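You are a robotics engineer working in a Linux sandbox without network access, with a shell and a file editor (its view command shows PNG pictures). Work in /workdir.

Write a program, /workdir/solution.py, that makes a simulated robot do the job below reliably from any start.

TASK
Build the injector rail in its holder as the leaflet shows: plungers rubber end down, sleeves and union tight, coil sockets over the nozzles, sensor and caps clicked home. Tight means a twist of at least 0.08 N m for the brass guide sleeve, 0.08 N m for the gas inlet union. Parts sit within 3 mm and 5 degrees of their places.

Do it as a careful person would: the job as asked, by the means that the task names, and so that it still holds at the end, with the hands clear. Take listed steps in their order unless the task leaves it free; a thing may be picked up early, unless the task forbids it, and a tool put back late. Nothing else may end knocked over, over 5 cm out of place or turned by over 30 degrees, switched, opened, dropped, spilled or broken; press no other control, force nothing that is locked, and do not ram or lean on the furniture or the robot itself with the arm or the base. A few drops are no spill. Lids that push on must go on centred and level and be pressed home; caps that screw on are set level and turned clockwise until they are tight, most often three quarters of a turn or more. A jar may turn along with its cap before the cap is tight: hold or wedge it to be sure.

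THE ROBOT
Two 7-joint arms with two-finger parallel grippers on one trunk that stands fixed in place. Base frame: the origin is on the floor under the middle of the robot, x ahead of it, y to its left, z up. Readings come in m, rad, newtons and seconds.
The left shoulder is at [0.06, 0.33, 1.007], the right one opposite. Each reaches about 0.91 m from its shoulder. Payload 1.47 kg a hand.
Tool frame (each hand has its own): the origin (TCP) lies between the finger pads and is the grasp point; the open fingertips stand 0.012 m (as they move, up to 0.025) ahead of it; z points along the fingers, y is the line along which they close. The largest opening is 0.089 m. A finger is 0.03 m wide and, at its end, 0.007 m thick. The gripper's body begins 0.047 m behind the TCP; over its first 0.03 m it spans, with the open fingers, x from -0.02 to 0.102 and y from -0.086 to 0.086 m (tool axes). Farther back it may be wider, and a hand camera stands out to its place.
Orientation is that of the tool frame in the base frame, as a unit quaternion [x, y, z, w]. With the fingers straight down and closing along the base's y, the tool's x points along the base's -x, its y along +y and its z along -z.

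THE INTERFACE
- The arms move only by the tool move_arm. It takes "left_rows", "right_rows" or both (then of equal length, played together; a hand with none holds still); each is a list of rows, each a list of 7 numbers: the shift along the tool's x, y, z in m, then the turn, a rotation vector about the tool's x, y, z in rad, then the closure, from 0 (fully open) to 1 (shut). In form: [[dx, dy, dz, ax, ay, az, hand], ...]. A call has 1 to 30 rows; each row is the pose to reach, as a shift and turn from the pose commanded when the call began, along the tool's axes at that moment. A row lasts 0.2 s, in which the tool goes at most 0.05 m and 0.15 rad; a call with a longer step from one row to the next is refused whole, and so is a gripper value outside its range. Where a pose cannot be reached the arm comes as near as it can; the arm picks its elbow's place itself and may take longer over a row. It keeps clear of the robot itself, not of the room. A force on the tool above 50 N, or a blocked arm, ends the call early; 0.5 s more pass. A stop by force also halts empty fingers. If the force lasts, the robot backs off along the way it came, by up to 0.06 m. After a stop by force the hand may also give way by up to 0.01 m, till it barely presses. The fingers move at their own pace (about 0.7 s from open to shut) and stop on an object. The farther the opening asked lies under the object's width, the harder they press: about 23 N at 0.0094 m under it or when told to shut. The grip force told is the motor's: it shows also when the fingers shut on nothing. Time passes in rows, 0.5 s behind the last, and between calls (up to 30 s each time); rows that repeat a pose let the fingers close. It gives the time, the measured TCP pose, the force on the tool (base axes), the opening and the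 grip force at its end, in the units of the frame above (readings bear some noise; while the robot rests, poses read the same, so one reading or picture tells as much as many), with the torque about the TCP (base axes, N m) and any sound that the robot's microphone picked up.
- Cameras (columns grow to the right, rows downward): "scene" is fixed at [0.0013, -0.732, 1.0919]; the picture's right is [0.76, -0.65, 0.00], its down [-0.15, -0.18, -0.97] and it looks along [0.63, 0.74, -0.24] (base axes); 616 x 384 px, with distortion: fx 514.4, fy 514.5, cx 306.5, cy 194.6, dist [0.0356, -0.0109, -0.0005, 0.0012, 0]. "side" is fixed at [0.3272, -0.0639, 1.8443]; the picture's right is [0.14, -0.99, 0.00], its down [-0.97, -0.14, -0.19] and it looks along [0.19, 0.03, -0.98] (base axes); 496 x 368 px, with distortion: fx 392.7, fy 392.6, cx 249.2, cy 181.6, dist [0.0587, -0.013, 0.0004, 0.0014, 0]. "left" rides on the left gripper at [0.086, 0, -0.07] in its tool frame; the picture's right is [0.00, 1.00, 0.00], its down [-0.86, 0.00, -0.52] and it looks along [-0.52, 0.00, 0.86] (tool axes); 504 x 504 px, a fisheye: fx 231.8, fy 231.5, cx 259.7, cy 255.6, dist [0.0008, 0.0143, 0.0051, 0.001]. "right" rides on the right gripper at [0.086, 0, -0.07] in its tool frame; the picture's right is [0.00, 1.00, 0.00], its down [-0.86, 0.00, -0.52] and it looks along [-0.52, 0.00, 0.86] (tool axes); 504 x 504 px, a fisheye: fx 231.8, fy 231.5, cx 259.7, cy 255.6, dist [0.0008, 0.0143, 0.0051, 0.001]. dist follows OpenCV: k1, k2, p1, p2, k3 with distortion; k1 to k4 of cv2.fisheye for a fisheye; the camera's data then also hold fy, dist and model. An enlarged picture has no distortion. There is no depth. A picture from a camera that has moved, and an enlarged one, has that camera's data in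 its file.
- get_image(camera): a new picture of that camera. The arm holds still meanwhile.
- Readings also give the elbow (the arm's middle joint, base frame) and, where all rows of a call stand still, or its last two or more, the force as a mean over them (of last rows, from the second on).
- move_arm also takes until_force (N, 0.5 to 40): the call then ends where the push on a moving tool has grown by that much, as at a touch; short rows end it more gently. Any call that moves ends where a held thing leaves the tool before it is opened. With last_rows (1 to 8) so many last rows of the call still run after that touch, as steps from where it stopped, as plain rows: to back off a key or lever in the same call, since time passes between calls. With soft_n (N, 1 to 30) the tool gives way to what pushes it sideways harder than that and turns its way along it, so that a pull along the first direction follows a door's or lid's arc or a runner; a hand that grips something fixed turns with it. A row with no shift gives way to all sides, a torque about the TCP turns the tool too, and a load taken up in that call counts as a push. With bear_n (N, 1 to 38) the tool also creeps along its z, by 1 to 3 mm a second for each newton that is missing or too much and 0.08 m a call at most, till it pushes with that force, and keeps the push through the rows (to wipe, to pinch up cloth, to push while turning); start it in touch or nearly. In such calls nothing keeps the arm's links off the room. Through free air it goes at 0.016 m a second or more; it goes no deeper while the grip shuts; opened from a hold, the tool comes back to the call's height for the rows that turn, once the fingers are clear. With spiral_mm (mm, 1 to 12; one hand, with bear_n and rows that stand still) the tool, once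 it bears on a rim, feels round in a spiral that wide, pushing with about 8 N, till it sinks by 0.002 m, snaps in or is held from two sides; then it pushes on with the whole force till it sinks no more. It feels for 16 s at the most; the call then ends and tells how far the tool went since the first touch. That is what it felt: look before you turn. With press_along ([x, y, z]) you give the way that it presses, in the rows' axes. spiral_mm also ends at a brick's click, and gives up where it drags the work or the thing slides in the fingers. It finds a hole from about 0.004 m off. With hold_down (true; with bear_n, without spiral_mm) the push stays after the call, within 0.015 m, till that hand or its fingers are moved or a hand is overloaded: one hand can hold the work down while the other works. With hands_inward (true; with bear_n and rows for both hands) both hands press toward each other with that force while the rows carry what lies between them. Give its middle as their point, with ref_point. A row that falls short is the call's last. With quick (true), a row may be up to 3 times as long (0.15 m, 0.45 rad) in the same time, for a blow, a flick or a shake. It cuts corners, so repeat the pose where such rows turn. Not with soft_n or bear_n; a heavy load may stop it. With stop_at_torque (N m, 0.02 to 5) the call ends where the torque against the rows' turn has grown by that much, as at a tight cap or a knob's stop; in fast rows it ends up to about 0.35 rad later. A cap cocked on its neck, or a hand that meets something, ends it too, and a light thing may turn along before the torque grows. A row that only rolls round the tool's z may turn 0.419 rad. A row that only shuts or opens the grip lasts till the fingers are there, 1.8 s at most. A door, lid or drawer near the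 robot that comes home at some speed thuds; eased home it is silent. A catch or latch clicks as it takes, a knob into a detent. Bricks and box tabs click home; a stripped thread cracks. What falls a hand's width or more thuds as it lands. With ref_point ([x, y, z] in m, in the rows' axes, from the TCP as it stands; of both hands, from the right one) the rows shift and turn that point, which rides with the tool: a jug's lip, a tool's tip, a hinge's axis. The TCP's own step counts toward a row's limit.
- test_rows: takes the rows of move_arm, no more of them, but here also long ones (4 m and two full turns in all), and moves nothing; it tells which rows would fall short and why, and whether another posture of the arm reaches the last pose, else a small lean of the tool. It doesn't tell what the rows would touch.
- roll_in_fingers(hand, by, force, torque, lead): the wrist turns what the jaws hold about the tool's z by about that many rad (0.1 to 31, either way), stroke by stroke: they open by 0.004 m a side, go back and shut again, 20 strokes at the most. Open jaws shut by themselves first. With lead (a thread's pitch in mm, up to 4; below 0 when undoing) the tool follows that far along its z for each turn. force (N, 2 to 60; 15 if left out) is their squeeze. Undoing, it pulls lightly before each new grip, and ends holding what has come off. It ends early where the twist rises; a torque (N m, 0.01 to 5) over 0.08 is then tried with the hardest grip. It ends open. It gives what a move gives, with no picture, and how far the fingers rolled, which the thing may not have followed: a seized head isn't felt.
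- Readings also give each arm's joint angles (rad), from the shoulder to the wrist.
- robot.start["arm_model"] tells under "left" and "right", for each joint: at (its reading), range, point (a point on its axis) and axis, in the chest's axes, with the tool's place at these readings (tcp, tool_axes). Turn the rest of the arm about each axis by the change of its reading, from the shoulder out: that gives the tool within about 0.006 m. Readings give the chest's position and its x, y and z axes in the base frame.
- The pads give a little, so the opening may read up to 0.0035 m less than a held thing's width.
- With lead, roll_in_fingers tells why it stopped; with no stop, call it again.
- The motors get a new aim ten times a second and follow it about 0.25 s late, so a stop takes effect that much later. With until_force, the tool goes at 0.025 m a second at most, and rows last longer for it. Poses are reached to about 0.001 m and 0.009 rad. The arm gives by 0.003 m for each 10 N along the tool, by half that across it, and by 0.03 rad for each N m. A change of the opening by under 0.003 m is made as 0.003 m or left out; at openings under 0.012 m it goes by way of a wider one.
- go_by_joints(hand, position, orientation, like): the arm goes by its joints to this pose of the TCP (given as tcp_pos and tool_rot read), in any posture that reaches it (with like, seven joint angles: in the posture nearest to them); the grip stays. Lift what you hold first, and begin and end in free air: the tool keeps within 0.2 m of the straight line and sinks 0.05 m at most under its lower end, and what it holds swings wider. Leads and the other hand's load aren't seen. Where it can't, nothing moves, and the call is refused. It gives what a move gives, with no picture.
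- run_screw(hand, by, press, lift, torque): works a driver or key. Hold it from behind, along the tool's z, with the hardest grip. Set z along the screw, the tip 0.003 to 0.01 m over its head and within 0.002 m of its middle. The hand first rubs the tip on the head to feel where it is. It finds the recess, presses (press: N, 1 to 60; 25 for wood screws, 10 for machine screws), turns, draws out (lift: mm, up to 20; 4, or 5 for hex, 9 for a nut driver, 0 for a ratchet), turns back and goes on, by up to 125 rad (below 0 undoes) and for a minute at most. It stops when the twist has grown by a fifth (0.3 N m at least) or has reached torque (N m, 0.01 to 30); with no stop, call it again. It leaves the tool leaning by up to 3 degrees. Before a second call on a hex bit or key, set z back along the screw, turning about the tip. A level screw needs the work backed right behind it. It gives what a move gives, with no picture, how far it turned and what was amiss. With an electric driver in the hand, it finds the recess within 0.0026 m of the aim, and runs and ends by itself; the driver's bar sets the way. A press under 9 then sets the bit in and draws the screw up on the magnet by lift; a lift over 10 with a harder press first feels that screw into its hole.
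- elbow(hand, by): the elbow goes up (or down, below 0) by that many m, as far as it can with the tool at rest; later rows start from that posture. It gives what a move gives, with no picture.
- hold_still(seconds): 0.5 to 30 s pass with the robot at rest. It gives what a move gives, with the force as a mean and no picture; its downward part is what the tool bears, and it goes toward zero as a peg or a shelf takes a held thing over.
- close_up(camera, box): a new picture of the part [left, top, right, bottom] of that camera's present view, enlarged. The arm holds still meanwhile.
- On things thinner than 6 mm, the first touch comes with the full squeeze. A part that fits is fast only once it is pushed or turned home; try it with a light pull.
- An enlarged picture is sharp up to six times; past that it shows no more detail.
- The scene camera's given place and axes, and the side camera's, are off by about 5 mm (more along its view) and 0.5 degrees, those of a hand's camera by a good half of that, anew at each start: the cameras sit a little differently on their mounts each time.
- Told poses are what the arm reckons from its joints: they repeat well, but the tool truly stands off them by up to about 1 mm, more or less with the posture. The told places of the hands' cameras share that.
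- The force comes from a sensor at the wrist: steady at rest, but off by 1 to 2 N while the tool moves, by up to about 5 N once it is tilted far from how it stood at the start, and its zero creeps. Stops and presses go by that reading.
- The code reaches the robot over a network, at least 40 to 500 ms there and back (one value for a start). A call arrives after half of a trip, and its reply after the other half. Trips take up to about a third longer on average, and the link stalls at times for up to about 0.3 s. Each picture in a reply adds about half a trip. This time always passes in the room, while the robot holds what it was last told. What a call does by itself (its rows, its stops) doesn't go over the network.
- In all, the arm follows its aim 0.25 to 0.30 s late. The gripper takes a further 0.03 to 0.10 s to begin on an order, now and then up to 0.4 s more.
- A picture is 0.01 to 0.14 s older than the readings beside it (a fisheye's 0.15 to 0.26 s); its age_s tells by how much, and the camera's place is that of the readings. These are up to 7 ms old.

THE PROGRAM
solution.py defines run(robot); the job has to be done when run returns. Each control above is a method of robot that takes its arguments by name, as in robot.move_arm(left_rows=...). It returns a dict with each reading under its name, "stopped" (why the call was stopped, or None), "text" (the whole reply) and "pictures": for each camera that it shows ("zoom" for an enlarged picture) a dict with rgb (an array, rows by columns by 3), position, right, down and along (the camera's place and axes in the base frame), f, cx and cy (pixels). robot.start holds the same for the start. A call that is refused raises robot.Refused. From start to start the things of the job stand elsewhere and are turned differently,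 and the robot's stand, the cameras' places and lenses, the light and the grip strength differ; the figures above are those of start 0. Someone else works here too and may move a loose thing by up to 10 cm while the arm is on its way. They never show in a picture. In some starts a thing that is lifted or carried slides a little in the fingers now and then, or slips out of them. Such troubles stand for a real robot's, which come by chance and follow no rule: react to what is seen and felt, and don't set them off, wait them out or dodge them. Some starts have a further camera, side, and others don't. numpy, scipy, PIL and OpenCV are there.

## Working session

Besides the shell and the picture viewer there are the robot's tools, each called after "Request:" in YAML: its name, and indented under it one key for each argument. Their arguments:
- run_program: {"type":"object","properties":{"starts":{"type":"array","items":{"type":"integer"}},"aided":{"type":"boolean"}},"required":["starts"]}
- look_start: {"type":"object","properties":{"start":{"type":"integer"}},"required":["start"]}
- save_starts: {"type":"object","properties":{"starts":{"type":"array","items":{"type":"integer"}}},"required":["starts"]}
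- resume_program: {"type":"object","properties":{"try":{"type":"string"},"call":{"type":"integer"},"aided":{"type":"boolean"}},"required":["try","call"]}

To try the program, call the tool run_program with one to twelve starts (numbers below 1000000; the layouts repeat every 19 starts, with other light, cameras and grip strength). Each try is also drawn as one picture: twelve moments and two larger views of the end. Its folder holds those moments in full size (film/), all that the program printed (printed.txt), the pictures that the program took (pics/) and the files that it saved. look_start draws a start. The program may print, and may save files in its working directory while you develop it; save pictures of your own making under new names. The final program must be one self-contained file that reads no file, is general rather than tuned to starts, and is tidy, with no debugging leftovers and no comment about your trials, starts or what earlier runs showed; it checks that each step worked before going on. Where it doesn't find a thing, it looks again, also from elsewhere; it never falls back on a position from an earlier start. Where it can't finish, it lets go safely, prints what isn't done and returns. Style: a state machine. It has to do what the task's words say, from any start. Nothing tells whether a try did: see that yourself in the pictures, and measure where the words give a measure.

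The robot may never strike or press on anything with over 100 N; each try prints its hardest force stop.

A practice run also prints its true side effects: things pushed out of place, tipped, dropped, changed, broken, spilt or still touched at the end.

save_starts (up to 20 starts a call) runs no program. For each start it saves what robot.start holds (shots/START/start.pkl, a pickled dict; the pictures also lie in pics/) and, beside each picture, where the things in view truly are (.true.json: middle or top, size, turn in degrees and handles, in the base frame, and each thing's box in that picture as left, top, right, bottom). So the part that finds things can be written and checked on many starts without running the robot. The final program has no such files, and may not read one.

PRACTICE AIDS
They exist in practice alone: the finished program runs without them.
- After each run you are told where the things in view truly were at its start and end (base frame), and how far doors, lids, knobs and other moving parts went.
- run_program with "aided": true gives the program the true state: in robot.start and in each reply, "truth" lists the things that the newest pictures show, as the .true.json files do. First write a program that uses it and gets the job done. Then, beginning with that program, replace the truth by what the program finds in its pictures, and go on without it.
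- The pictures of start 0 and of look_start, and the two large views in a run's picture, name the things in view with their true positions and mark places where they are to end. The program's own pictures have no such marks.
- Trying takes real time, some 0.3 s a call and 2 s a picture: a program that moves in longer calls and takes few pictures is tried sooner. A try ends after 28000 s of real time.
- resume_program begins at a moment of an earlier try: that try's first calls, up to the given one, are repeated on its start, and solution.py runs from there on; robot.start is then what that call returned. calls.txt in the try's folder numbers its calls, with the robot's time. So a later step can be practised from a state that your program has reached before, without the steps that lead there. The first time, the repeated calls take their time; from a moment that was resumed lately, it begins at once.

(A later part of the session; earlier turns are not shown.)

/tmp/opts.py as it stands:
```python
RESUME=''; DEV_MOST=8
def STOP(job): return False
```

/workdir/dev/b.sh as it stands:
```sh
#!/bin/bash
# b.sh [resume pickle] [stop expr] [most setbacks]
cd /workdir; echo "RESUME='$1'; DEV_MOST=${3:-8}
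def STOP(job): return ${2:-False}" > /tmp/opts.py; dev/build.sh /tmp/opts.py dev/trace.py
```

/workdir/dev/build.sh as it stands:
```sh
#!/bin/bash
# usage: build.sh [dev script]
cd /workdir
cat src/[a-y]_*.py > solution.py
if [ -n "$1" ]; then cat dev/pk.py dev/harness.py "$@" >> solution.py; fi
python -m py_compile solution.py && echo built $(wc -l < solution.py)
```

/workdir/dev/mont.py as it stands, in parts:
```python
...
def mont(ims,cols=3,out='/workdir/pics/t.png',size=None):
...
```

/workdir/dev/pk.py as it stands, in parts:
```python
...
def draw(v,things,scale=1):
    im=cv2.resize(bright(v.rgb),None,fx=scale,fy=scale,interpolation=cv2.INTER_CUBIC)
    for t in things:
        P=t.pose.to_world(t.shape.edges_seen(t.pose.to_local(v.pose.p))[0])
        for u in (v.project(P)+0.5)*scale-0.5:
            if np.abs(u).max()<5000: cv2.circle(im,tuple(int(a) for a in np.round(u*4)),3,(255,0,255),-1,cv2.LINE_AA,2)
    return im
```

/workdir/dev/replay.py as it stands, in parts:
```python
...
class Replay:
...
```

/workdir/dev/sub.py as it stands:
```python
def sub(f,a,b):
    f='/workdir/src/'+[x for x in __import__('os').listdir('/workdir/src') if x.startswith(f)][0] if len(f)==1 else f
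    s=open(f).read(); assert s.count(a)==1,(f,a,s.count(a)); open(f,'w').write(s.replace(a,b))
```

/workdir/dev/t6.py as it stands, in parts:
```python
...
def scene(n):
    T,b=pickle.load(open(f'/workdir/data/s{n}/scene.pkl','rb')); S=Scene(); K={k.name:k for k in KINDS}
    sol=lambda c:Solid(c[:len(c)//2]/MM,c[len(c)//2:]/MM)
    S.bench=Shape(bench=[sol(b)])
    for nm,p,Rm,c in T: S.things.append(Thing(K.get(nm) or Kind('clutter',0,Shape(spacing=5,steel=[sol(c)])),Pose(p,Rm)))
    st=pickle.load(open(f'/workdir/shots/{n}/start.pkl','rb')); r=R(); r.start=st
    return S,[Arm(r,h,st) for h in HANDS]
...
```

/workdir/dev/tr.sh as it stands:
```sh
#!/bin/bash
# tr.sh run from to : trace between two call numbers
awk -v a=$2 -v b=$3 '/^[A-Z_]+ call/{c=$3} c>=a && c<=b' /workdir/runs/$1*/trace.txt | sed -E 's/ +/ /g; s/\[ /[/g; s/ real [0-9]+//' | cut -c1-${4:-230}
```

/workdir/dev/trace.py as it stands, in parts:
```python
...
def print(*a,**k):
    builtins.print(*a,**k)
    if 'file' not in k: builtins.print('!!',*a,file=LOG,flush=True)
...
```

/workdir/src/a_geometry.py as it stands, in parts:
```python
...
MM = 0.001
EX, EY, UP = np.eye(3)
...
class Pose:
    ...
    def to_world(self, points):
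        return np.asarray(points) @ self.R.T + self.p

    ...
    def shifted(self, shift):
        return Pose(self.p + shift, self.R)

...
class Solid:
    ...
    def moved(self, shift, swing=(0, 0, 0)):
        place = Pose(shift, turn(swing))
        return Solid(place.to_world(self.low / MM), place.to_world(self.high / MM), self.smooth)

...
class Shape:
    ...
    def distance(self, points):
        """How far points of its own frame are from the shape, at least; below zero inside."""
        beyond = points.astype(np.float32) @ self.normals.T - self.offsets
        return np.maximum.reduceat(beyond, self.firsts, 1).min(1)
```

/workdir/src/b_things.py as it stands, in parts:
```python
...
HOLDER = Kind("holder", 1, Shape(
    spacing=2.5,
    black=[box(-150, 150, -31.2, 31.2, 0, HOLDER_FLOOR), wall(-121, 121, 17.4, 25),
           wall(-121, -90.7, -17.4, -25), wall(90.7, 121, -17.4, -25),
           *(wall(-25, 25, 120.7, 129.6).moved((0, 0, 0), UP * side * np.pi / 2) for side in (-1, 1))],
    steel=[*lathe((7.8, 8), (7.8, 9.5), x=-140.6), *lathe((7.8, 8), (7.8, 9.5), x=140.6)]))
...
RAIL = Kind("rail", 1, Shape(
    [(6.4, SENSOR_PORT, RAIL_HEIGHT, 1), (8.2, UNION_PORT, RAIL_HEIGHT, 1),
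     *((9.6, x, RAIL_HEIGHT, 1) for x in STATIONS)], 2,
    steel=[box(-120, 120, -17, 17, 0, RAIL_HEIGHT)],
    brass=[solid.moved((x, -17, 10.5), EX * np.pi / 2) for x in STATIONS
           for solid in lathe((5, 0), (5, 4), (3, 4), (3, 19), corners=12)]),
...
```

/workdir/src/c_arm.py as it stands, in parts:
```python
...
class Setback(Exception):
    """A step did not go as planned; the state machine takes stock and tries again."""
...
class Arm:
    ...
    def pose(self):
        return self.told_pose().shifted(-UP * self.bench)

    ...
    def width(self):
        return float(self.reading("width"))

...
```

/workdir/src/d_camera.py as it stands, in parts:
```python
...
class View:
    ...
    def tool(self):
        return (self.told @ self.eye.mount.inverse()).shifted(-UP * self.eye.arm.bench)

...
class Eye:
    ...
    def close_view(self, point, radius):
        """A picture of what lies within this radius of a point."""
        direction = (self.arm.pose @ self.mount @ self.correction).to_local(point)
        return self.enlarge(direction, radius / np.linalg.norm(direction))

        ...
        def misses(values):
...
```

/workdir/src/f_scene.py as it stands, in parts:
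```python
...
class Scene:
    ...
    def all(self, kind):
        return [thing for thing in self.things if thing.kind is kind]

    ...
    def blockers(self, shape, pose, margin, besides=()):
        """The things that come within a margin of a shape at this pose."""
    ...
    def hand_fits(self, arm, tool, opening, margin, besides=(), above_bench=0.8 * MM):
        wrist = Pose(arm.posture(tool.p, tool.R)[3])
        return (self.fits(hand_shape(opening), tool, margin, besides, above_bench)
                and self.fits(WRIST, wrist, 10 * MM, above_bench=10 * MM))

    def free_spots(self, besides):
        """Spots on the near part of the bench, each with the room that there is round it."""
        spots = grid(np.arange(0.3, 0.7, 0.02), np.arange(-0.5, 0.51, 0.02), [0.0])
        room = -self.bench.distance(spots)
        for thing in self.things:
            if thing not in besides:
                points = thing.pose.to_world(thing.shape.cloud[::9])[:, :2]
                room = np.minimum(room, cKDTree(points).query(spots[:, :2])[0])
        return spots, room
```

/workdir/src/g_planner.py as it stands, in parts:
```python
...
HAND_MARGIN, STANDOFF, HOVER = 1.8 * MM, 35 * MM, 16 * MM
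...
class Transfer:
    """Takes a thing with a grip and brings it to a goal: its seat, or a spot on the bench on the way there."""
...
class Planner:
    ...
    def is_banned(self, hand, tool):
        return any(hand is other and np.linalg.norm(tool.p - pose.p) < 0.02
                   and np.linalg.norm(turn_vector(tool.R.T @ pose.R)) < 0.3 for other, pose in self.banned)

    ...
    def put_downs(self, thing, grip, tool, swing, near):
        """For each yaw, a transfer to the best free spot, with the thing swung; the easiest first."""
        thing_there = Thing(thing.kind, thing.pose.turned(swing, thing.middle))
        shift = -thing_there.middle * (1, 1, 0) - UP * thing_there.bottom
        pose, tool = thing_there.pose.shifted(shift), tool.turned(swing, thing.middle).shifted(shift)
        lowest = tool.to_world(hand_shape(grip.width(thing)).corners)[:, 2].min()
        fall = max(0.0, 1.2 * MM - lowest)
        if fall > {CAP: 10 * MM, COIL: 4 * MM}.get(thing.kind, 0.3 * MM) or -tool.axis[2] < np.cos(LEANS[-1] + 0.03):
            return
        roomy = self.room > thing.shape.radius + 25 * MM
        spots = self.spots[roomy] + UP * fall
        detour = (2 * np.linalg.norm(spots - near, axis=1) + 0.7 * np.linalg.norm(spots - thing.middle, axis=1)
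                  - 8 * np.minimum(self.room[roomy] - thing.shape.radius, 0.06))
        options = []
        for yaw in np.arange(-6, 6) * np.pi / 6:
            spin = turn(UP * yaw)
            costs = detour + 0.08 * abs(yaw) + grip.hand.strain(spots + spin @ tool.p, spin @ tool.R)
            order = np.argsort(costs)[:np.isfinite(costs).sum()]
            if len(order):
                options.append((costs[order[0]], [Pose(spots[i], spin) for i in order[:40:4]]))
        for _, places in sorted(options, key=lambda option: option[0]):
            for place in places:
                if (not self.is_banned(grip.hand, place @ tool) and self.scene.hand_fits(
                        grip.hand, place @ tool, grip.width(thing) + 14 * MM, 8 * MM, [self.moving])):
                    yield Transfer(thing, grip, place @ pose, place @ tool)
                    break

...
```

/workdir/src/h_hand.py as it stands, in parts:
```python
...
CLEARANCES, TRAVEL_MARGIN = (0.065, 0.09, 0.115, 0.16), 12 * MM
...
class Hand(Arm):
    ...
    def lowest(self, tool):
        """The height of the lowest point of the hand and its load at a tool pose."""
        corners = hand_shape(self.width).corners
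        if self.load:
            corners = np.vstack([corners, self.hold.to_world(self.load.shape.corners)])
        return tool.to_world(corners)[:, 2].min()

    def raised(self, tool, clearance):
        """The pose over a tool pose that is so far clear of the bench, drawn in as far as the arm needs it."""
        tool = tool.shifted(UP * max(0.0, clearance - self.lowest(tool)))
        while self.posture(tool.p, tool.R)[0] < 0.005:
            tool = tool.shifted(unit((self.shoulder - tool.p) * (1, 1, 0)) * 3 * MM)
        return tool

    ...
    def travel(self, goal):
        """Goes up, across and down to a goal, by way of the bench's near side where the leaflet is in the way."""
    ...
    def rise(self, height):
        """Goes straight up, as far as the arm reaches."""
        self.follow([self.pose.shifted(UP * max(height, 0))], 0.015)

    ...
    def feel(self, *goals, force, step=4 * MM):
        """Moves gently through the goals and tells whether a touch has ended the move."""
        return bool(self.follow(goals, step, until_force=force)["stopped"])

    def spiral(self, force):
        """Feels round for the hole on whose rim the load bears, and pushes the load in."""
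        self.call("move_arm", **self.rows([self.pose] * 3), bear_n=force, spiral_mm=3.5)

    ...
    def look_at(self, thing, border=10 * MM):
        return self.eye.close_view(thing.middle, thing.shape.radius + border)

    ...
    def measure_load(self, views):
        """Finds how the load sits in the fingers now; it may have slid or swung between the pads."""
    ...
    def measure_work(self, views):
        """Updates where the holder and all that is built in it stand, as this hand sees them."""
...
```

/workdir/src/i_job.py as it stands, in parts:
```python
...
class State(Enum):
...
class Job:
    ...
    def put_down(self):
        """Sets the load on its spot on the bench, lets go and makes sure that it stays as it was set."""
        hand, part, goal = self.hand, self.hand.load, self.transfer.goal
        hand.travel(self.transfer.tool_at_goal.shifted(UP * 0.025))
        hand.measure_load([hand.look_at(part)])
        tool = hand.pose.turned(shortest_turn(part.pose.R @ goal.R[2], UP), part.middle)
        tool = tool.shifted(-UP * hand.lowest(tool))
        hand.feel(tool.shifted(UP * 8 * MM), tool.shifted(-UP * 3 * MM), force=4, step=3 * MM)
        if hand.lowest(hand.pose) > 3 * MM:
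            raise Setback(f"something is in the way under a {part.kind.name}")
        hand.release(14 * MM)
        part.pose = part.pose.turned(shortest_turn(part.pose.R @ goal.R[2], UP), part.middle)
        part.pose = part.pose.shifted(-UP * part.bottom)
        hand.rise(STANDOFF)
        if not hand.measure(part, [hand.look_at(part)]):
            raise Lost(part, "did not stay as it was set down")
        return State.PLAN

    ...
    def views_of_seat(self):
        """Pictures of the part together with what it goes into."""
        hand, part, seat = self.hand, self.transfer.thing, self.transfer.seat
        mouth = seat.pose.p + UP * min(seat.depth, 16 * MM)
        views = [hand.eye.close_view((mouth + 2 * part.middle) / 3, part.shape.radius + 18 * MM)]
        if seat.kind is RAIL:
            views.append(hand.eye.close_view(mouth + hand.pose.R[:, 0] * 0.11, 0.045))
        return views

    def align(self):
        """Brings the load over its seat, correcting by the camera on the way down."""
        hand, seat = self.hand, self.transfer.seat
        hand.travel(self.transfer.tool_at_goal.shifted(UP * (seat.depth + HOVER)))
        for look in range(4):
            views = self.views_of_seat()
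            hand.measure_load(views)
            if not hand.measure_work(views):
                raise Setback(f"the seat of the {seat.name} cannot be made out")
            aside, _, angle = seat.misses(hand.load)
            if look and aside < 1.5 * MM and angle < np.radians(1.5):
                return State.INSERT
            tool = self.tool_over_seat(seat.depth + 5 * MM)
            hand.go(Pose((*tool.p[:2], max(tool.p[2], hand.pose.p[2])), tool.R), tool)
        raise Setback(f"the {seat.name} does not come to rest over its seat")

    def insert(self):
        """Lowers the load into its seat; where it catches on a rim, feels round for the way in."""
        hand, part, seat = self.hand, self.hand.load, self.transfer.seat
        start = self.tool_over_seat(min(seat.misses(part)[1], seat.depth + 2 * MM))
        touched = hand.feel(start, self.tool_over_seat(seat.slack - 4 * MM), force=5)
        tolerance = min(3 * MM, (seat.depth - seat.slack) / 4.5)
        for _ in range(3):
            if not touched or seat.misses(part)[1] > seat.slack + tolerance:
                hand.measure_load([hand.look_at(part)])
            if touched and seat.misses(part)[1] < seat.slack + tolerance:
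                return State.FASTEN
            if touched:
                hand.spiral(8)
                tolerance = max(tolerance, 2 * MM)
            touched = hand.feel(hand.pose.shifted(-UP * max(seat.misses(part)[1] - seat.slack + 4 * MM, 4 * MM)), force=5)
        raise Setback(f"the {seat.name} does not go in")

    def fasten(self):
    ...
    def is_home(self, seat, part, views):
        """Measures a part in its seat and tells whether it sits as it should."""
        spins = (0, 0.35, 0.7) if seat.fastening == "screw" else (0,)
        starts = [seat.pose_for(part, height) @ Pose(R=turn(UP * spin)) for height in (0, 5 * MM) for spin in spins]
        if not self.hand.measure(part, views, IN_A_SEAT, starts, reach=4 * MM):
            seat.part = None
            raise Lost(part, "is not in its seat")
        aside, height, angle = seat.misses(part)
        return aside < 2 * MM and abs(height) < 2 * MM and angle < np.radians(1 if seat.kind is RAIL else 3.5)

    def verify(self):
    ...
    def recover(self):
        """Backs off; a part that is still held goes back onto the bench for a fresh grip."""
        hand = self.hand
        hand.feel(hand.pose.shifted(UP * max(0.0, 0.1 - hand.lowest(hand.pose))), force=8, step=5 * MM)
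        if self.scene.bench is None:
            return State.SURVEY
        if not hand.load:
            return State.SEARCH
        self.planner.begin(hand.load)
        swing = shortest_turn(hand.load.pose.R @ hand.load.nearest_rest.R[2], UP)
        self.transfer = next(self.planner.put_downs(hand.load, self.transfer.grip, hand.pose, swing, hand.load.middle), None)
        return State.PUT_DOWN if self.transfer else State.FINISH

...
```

```bash
cd /workdir; dev/tr.sh 023_start2 57 73 300; cat > dev/t7.py <<'E'
exec(open('/workdir/dev/lib.py').read())
ims=[]
for run,ck in (('023_start1',63),('023_start2',63)):
    R=Replay(run,ck); job=R.job; h=job.hand; seat=job.transfer.seat
    h.travel(job.transfer.tool_at_goal.shifted(UP*(seat.depth+HOVER)))
    V=job.views_of_seat(); h.measure_load(V)
    work=job.scene.all(HOLDER); print(work[0].pose.p/MM)
    ims+=[draw(v,work) for v in V]
    old=work[0].pose; h.measure_work(V); print((work[0].pose.p-old.p)/MM)
    ims+=[draw(v,work) for v in V]
mont(ims,4,size=400)
E
python dev/t7.py
```

```text
SEARCH call 58 t 95
PLAN call 58 t 95
APPROACH call 58 t 95 rail [0.49 0.06 0.02] tilt 0 left jaws 0 lean 0 open 48.0 -> rail
 measure rail share 0.77 n 1 first 0.77 d [0.84 0.19 0.17] [0.03 0.01 0.05]
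GRASP call 60 t 127
 measure rail share 0.79 n 1 first 0.79 d [-0.16 -0.01 0.08] [0.04 -0.06 0.02]
ALIGN call 64 t 133
 measure rail load share 0.79 n 1 first 0.79 d [-0.48 -0.05 0.88] [0.09 -0.2 -0.07]
 work share 0.67 [-1.58 0.99 1.28] [-0.01 -0.01 -0.48]
 measure rail load share 0.73 n 1 first 0.73 d [0.29 0.27 -0.01] [0.25 -0.11 -0.04]
 work share 0.50 [0.28 -0.88 0.59] [0.01 0.02 0.06]
INSERT call 70 t 137
 71 move_arm {'until_force': 5} TOUCH w34.1 [0.9 -1.6 -4.5] [1.23 -0.17 4.91] [0.12 0.06 0.26]
 measure rail load share 0.78 n 1 first 0.78 d [-0.3 -0.36 -0.53] [-0.06 -2.85 0.02]
 73 move_arm {'bear_n': 8, 'spiral_mm': 3.5} the left tool went since the first touch: [-0.0003, -0.0002, -0.0065] stopped in row 3 (left hand): it sank and bears again, or is held from two sides; the commanded pose is now the measured one w34.1 [1. 0.1 -3.8] [0.96 -0.37 -1.27] [-0.68 2.01 0.54]
 74 move_arm {'until_force': 5} TOUCH w34.1 [0.8 0. -4.8] [0.96 -0.37 -1.27] [-0.68 2.01 0.54]
[634.26 -50.64   0.14]
[ 0.36  2.6  -5.48]Traceback (most recent call last):
  File "/workdir/dev/t7.py", line 4, in <module>
    R=Replay(run,ck); job=R.job; h=job.hand; seat=job.transfer.seat
  File "<string>", line 21, in __init__
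  File "<string>", line 24, in undump
FileNotFoundError: [Errno 2] No such file or directory: '/workdir/runs/023_start2/ck63.pkl'
```

View /workdir/pics/t.png

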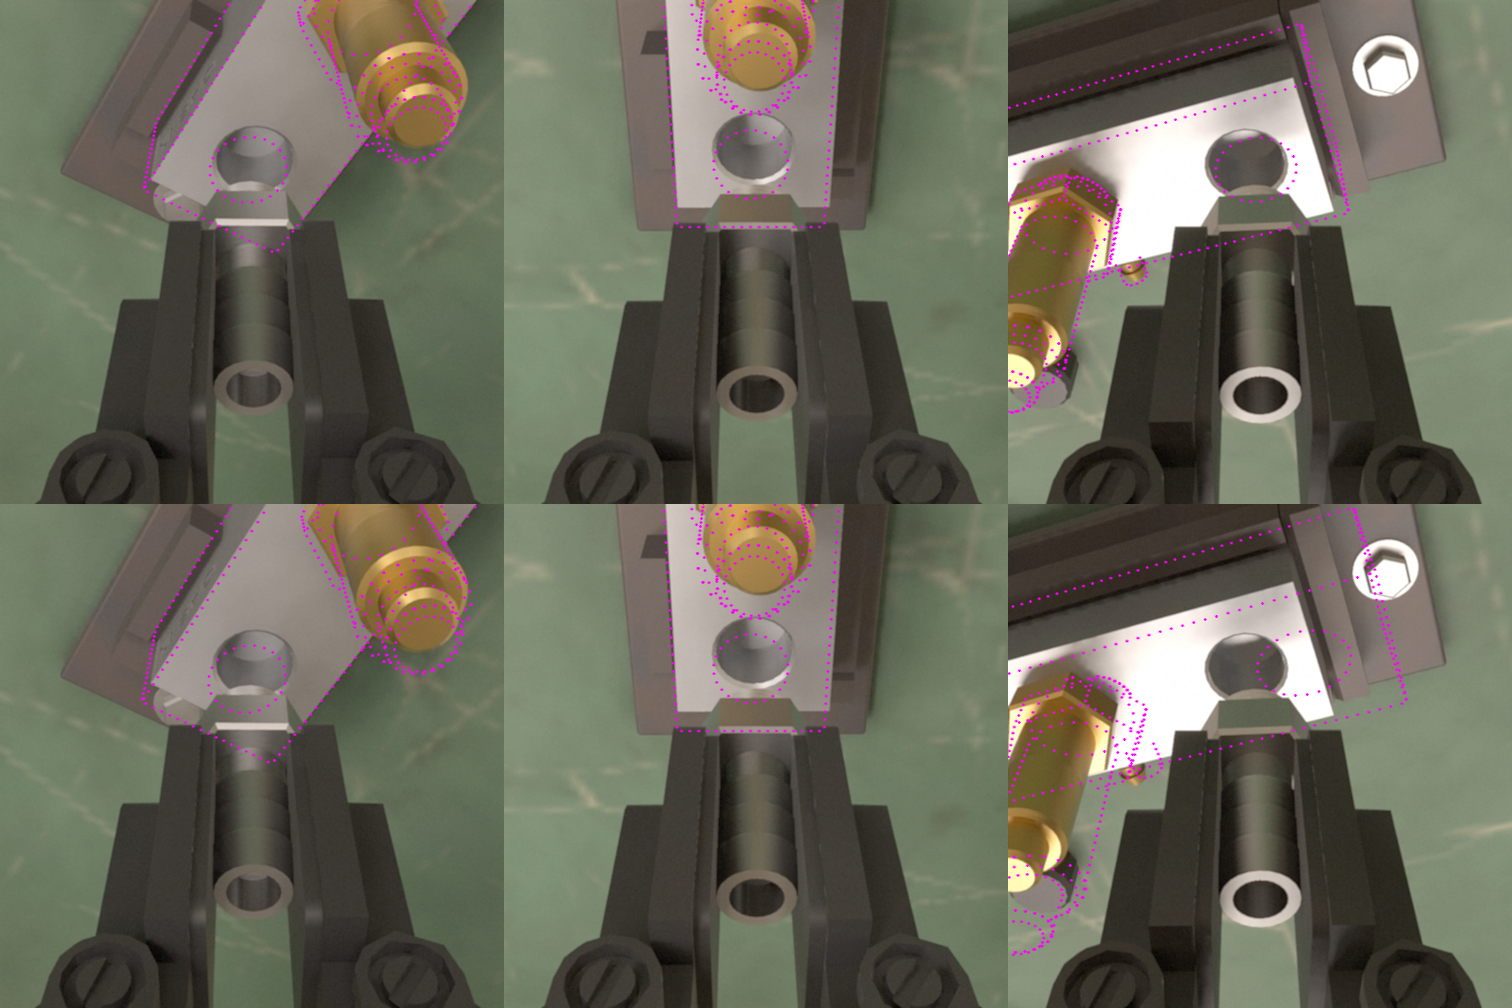

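```bash
cd /workdir; sed -i "s/('023_start2',63)/('023_start2',64)/" dev/t7.py; python dev/t7.py
```

```text
[634.26 -50.64   0.14]
[ 0.36  2.6  -5.48]
[584.43  98.68  -0.67]
[0.99 1.57 1.28]
```

View /workdir/pics/t.png

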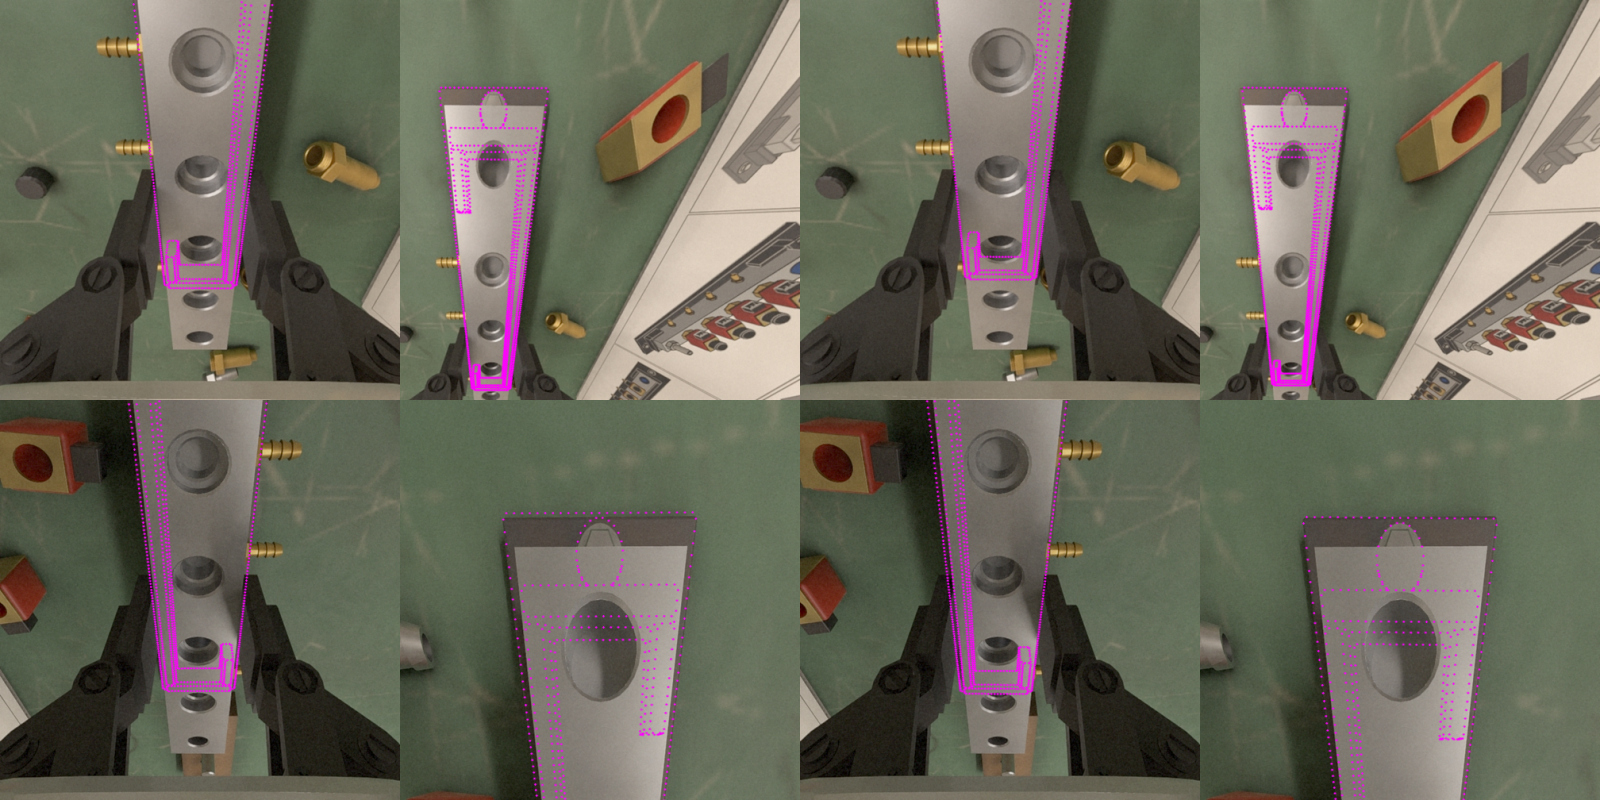

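```bash
cd /workdir; python - <<'E'
exec(open('dev/sub.py').read())
sub('i','''        mouth = seat.pose.p + UP * min(seat.depth, 16 * MM)
        views = [hand.eye.close_view((mouth + 2 * part.middle) / 3, part.shape.radius + 18 * MM)]
        if seat.kind is RAIL:
            views.append(hand.eye.close_view(mouth + hand.pose.R[:, 0] * 0.11, 0.045))
        return views
''','''        mouth = seat.pose.p + UP * min(seat.depth, 16 * MM)
        views = [hand.eye.close_view((mouth + 2 * part.middle) / 3, part.shape.radius + 18 * MM)]
        if seat.kind is RAIL:
            views.append(hand.eye.close_view(part.middle + hand.pose.R[:, 0] * 0.1, 0.045))
        return views

    def measure_holder(self):
        """The rail would hide its holder, so the hand measures that from beside it."""
        hand, holder = self.hand, self.scene.all(HOLDER)[0]
        hand.travel(hand.raised(self.transfer.tool_at_goal.shifted(-0.08 * EX), CLEARANCES[0]))
        views = [hand.eye.close_view(holder.middle + hand.pose.R[:, 0] * along, 0.07) for along in (0.11, 0.02, -0.08)]
        if not hand.measure_work(views):
            raise Setback("the holder cannot be made out")
''')
sub('i','''        hand, seat = self.hand, self.transfer.seat
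        hand.travel(self.transfer.tool_at_goal.shifted(UP * (seat.depth + HOVER)))
''','''        hand, seat = self.hand, self.transfer.seat
        if seat.kind is RAIL:
            self.measure_holder()
        hand.travel(self.transfer.tool_at_goal.shifted(UP * (seat.depth + HOVER)))
''')
sub('i','''            if not hand.measure_work(views):
                raise Setback(f"the seat''','''            if seat.kind is not RAIL and not hand.measure_work(views):
                raise Setback(f"the seat''')
sub('i','''        for _ in range(3):
            if not touched or seat.misses(part)[1] > seat.slack + tolerance:
                hand.measure_load([hand.look_at(part)])
            if touched and seat.misses(part)[1] < seat.slack + tolerance:
                return State.FASTEN
            if touched:
                hand.spiral(8)
                tolerance = max(tolerance, 2 * MM)
            touched = hand.feel(hand.pose.shifted(-UP * max(seat.misses(part)[1] - seat.slack + 4 * MM, 4 * MM)), force=5)
        raise Setback(f"the {seat.name} does not go in")
''','''        for _ in range(5):
            hand.measure_load([hand.look_at(part)])
            left = seat.misses(part)[1] - seat.slack
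            if left < tolerance:
                return State.FASTEN
            if touched:
                hand.spiral(8)
                touched, tolerance = False, max(tolerance, 2 * MM)
            else:
                hand.rise(2 * MM)
                touched = hand.feel(hand.pose.shifted(-UP * (left + 6 * MM)), force=5)
        raise Setback(f"the {seat.name} does not go in")
''')
sub('i','''        hand.feel(tool.shifted(UP * 8 * MM), tool.shifted(-UP * 3 * MM), force=4, step=3 * MM)
        if hand.lowest(hand.pose) > 3 * MM:
            raise Setback(f"something is in the way under a {part.kind.name}")
''','''        hand.feel(tool.shifted(UP * 8 * MM), tool.shifted(-UP * 3 * MM), force=4, step=3 * MM)
        if hand.lowest(hand.pose) > 2 * MM:
            hand.feel(tool.shifted(-UP * 3 * MM), force=6, step=3 * MM)
        if hand.lowest(hand.pose) > 3 * MM:
            raise Setback(f"something is in the way under a {part.kind.name}")
''')
sub('i','''        aside, height, angle = seat.misses(part)
        return aside < 2 * MM and abs(height) < 2 * MM and angle < np.radians(1 if seat.kind is RAIL else 3.5)
''','''        aside, height, angle = seat.misses(part)
        return aside < 2 * MM and abs(height) < 2 * MM and angle < np.radians(2 if seat.kind is RAIL else 3.5)
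''')
sub('i','''        views = self.views_of_seat()
        self.hand.measure_work(views)
        if not self.is_home''','''        views = self.views_of_seat()
        if seat.kind is not RAIL:
            self.hand.measure_work(views)
        if not self.is_home''')
sub('i','''        hand.feel(hand.pose.shifted(UP * max(0.0, 0.1 - hand.lowest(hand.pose))), force=8, step=5 * MM)
''','''        hand.rise(3 * MM)
        hand.feel(hand.pose.shifted(UP * max(0.0, 0.1 - hand.lowest(hand.pose))), force=8, step=5 * MM)
''')
sub('g','''        roomy = self.room > thing.shape.radius + 25 * MM
''','''        roomy = self.room > min(thing.shape.radius + 25 * MM, 0.06)
''')
sub('g','''                if (not self.is_banned(grip.hand, place @ tool) and self.scene.hand_fits(
                        grip.hand, place @ tool, grip.width(thing) + 14 * MM, 8 * MM, [self.moving])):
''','''                there = place @ tool
                if (not self.is_banned(grip.hand, there) and self.scene.has_room(thing.shape, place @ pose, self.moving)
                        and self.scene.hand_fits(grip.hand, there, grip.width(thing) + 14 * MM, 8 * MM, [self.moving])):
''')
sub('g','''yield Transfer(thing, grip, place @ pose, place @ tool)''','''yield Transfer(thing, grip, place @ pose, there)''')
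sub('f','''    def free_spots(self, besides):''','''    def has_room(self, shape, pose, moving):
        """Whether a shape would rest well within the bench and clear of all but the thing that is being moved."""
        return (self.bench.distance(pose.to_world(shape.corners)).max() < -0.02
                and not any(self.blockers(shape, pose, 0.02, [moving])))

    def free_spots(self, besides):''')
E
grep -h -A12 -E "^INSERT" runs/023_start0/trace.txt | grep -E "spiral|TOUCH|roll|snap" | sed -E 's/ +/ /g; s/\[ /[/g; s/stopped in row . \(.* hand\)//; s/the commanded pose is now the measured one//; s/move_arm//; s/the [a-z]* tool went since the first touch//' | cut -c1-190 | sort -n -u | head -70
```

```text
 72  {'until_force': 5} TOUCH w34.0 [0.2 -0.1 -4.9] [0.22 -0.01 11.41] [0.18 -0.34 -0.01]
 74  {'bear_n': 8, 'spiral_mm': 3.5} : [-0.0005, -0.0004, -0.0063] : it sank and bears again, or is held from two sides;  w34.0 [0.5 -0.4 -2.7] [-1.17 0.36 0.38] [0.14 -0.64 0.16]
 75  {'until_force': 5} TOUCH w34.0 [0. 0. -3.7] [-1.17 0.36 0.38] [0.14 -0.64 0.16]
 90  {'until_force': 5} TOUCH w11.9 [0.2 0. 1. ] [0.53 -0.68 -0.48] [0.12 0.02 -0. ]
 104  {'until_force': 5} TOUCH w11.9 [0.1 -0.1 0.9] [0.26 -0.35 -0.12] [0.09 0.07 -0. ]
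 118  {'until_force': 5} TOUCH w11.9 [0.2 -0.2 0.7] [0.11 -0.77 -0.35] [-0.16 -0.05 -0. ]
 134  {'until_force': 5} TOUCH w11.9 [-0.2 -0.1 1.2] [0.47 -0.56 -0.67] [0.12 -0.13 0. ]
 163  {'until_force': 5} TOUCH w15.8 [-0.5 0.2 0.7] [0.13 -0.32 3.83] [-0.07 0.1 0. ]
 164 roll_in_fingers {'by': 25.0, 'torque': 0.13, 'lead': 1.5} fingers rolled: 18.151 strokes: 7 w24.8 [-0.7 0.4 -0.5] 
 165 roll_in_fingers {'by': 25.0, 'torque': 0.13, 'lead': 1.5} fingers rolled: 0.541 strokes: 2 stopped: the twist at the wrist rose to the torque asked for w24.8 [-0.7 0.4 -0.2] 
 193  {'until_force': 5} TOUCH w15.5 [0.7 0.1 0.7] [-0.34 0.12 3.41] [0.09 0.19 -0. ]
 194 roll_in_fingers {'by': 25.0, 'torque': 0.13, 'lead': 1.5} fingers rolled: 17.279 strokes: 7 w24.8 [0. 0.4 0.4] 
 195 roll_in_fingers {'by': 25.0, 'torque': 0.13, 'lead': 1.5} fingers rolled: 1.466 strokes: 3 stopped: the twist at the wrist rose to the torque asked for w24.8 [0. 0.3 0.3] 
 223  {'until_force': 5} TOUCH w15.8 [-1. 0.5 1.1] [-0.13 -0.23 4.57] [0.1 0.33 0. ]
 224 roll_in_fingers {'by': 25.0, 'torque': 0.13, 'lead': 1.5} fingers rolled: 18.762 strokes: 8 stopped: the twist at the wrist rose to the torque asked for w24.8 [-0.2 -0.3 0.4] 
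 266  {'until_force': 5} TOUCH w15.5 [-0.9 -0.1 1.1] [0. -0.4 3.96] [-0.03 0.07 -0. ]
 267 roll_in_fingers {'by': 25.0, 'torque': 0.13, 'lead': 1.5} fingers rolled: 18.483 strokes: 8 stopped: the twist at the wrist rose to the torque asked for w24.8 [-0.4 -0.3 0.6] 
 293  {'until_force': 5} TOUCH w20.1 [-0.2 -0.1 0.8] [0.22 -0.21 1.27] [-0.4 -0.05 0. ]
 294  {'until_force': 15} TOUCH w20.1 [-0.2 -0.1 0.8] [0.48 -0.87 1.56] [-0.4 -0.05 0. ]
 295  {'until_force': 22} heard: snap TOUCH w20.1 [-0.7 0. 0.8] [0.96 -0.64 -0.04] [-0.49 0.01 -0. ]
 341  {'until_force': 5} TOUCH w12.9 [-1.1 -0.2 0.5] [1.31 -0.11 3.17] [0.31 0.49 -0. ]
 342 roll_in_fingers {'by': 25.0, 'torque': 0.13, 'lead': 1.5} fingers rolled: 20.246 strokes: 7 w19.5 [-1. 0.2 0.3] 
 343 roll_in_fingers {'by': 25.0, 'torque': 0.13, 'lead': 1.5} fingers rolled: 4.52 strokes: 4 stopped: the twist at the wrist rose to the torque asked for w19.5 [-0.8 0.6 0.4] 
 361  {'until_force': 5} TOUCH w28.1 [-0.4 0.3 1.2] [0.18 2.38 -1.89] [0.8 -0.14 0.05]
 377  {'until_force': 5} TOUCH w28.1 [1.4 0. 0.5] [0.11 0.3 29.08] [-0.12 -0.03 0.18]
 379  {'bear_n': 8, 'spiral_mm': 3.5} : [0.0006, -0.0001, -0.0294] : it sank and bears again, or is held from two sides;  w28.1 [-0.1 0.8 1. ] [0.28 2.01 -1.12] [0.38 -0.3 0.38]
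 380  {'until_force': 5} TOUCH w28.1 [-0.2 0.5 1. ] [0.38 2.01 -1.12] [0.38 -0.3 0.38]
 399  {'until_force': 5} TOUCH w28.1 [1. 0.9 -1.7] [0.21 0.64 1.97] [0.24 -0.11 0.34]
 428  {'until_force': 5} TOUCH w28.1 [0.5 1.6 1.1] [0.11 1.22 -0.9 ] [0.12 0.36 -0.13]
 444  {'until_force': 5} TOUCH w20.1 [1.6 -0.1 -0.1] [0.73 0.99 -0.35] [0.09 -0.05 -0. ]
 445  {'until_force': 15} heard: snap TOUCH w20.1 [-0.5 0.6 0.9] [1.33 0.7 -1.75] [0.15 -0.27 0. ]
 459  {'until_force': 5} heard: snap TOUCH w19.5 [0.1 1.3 0.5] [0.92 0.54 -1.1 ] [-0.15 -0.19 -0. ]
 473  {'until_force': 5} TOUCH w20.1 [-0.4 1.3 1.2] [0.36 -0.08 4.53] [0.03 -0.11 -0. ]
 475  {'bear_n': 8, 'spiral_mm': 3.5} : [0.0018, 0.0004, -0.0051] heard: snap : it sank and bears again, or is held from two sides;  w20.1 [-3.1 1. 0.4] [2.4 0.37 -0.29] [0.19 0.32 -0. ]
 476  {'until_force': 5} TOUCH w20.1 [-2.3 1. 0.6] [2.2 0.37 -0.39] [0.19 0.32 -0. ]
 506  {'until_force': 5} TOUCH w20.1 [-1.3 -0.2 0.5] [0.32 -0.96 3.61] [-0.29 0.06 0. ]
 508  {'bear_n': 8, 'spiral_mm': 3.5} : [-0.0007, -0.0007, -0.0011] heard: snap : it sank and bears again, or is held from two sides;  w20.1 [0.1 1. -0.9] [-0.43 -0.84 -1.31] [0.21 -0.41 0. 
 509  {'until_force': 5} TOUCH w20.1 [-0.4 1.4 0.2] [-0.35 -0.89 -1.41] [0.21 -0.41 -0. ]
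```

```bash
cd /workdir; dev/b.sh
```

```text
built 2006
```

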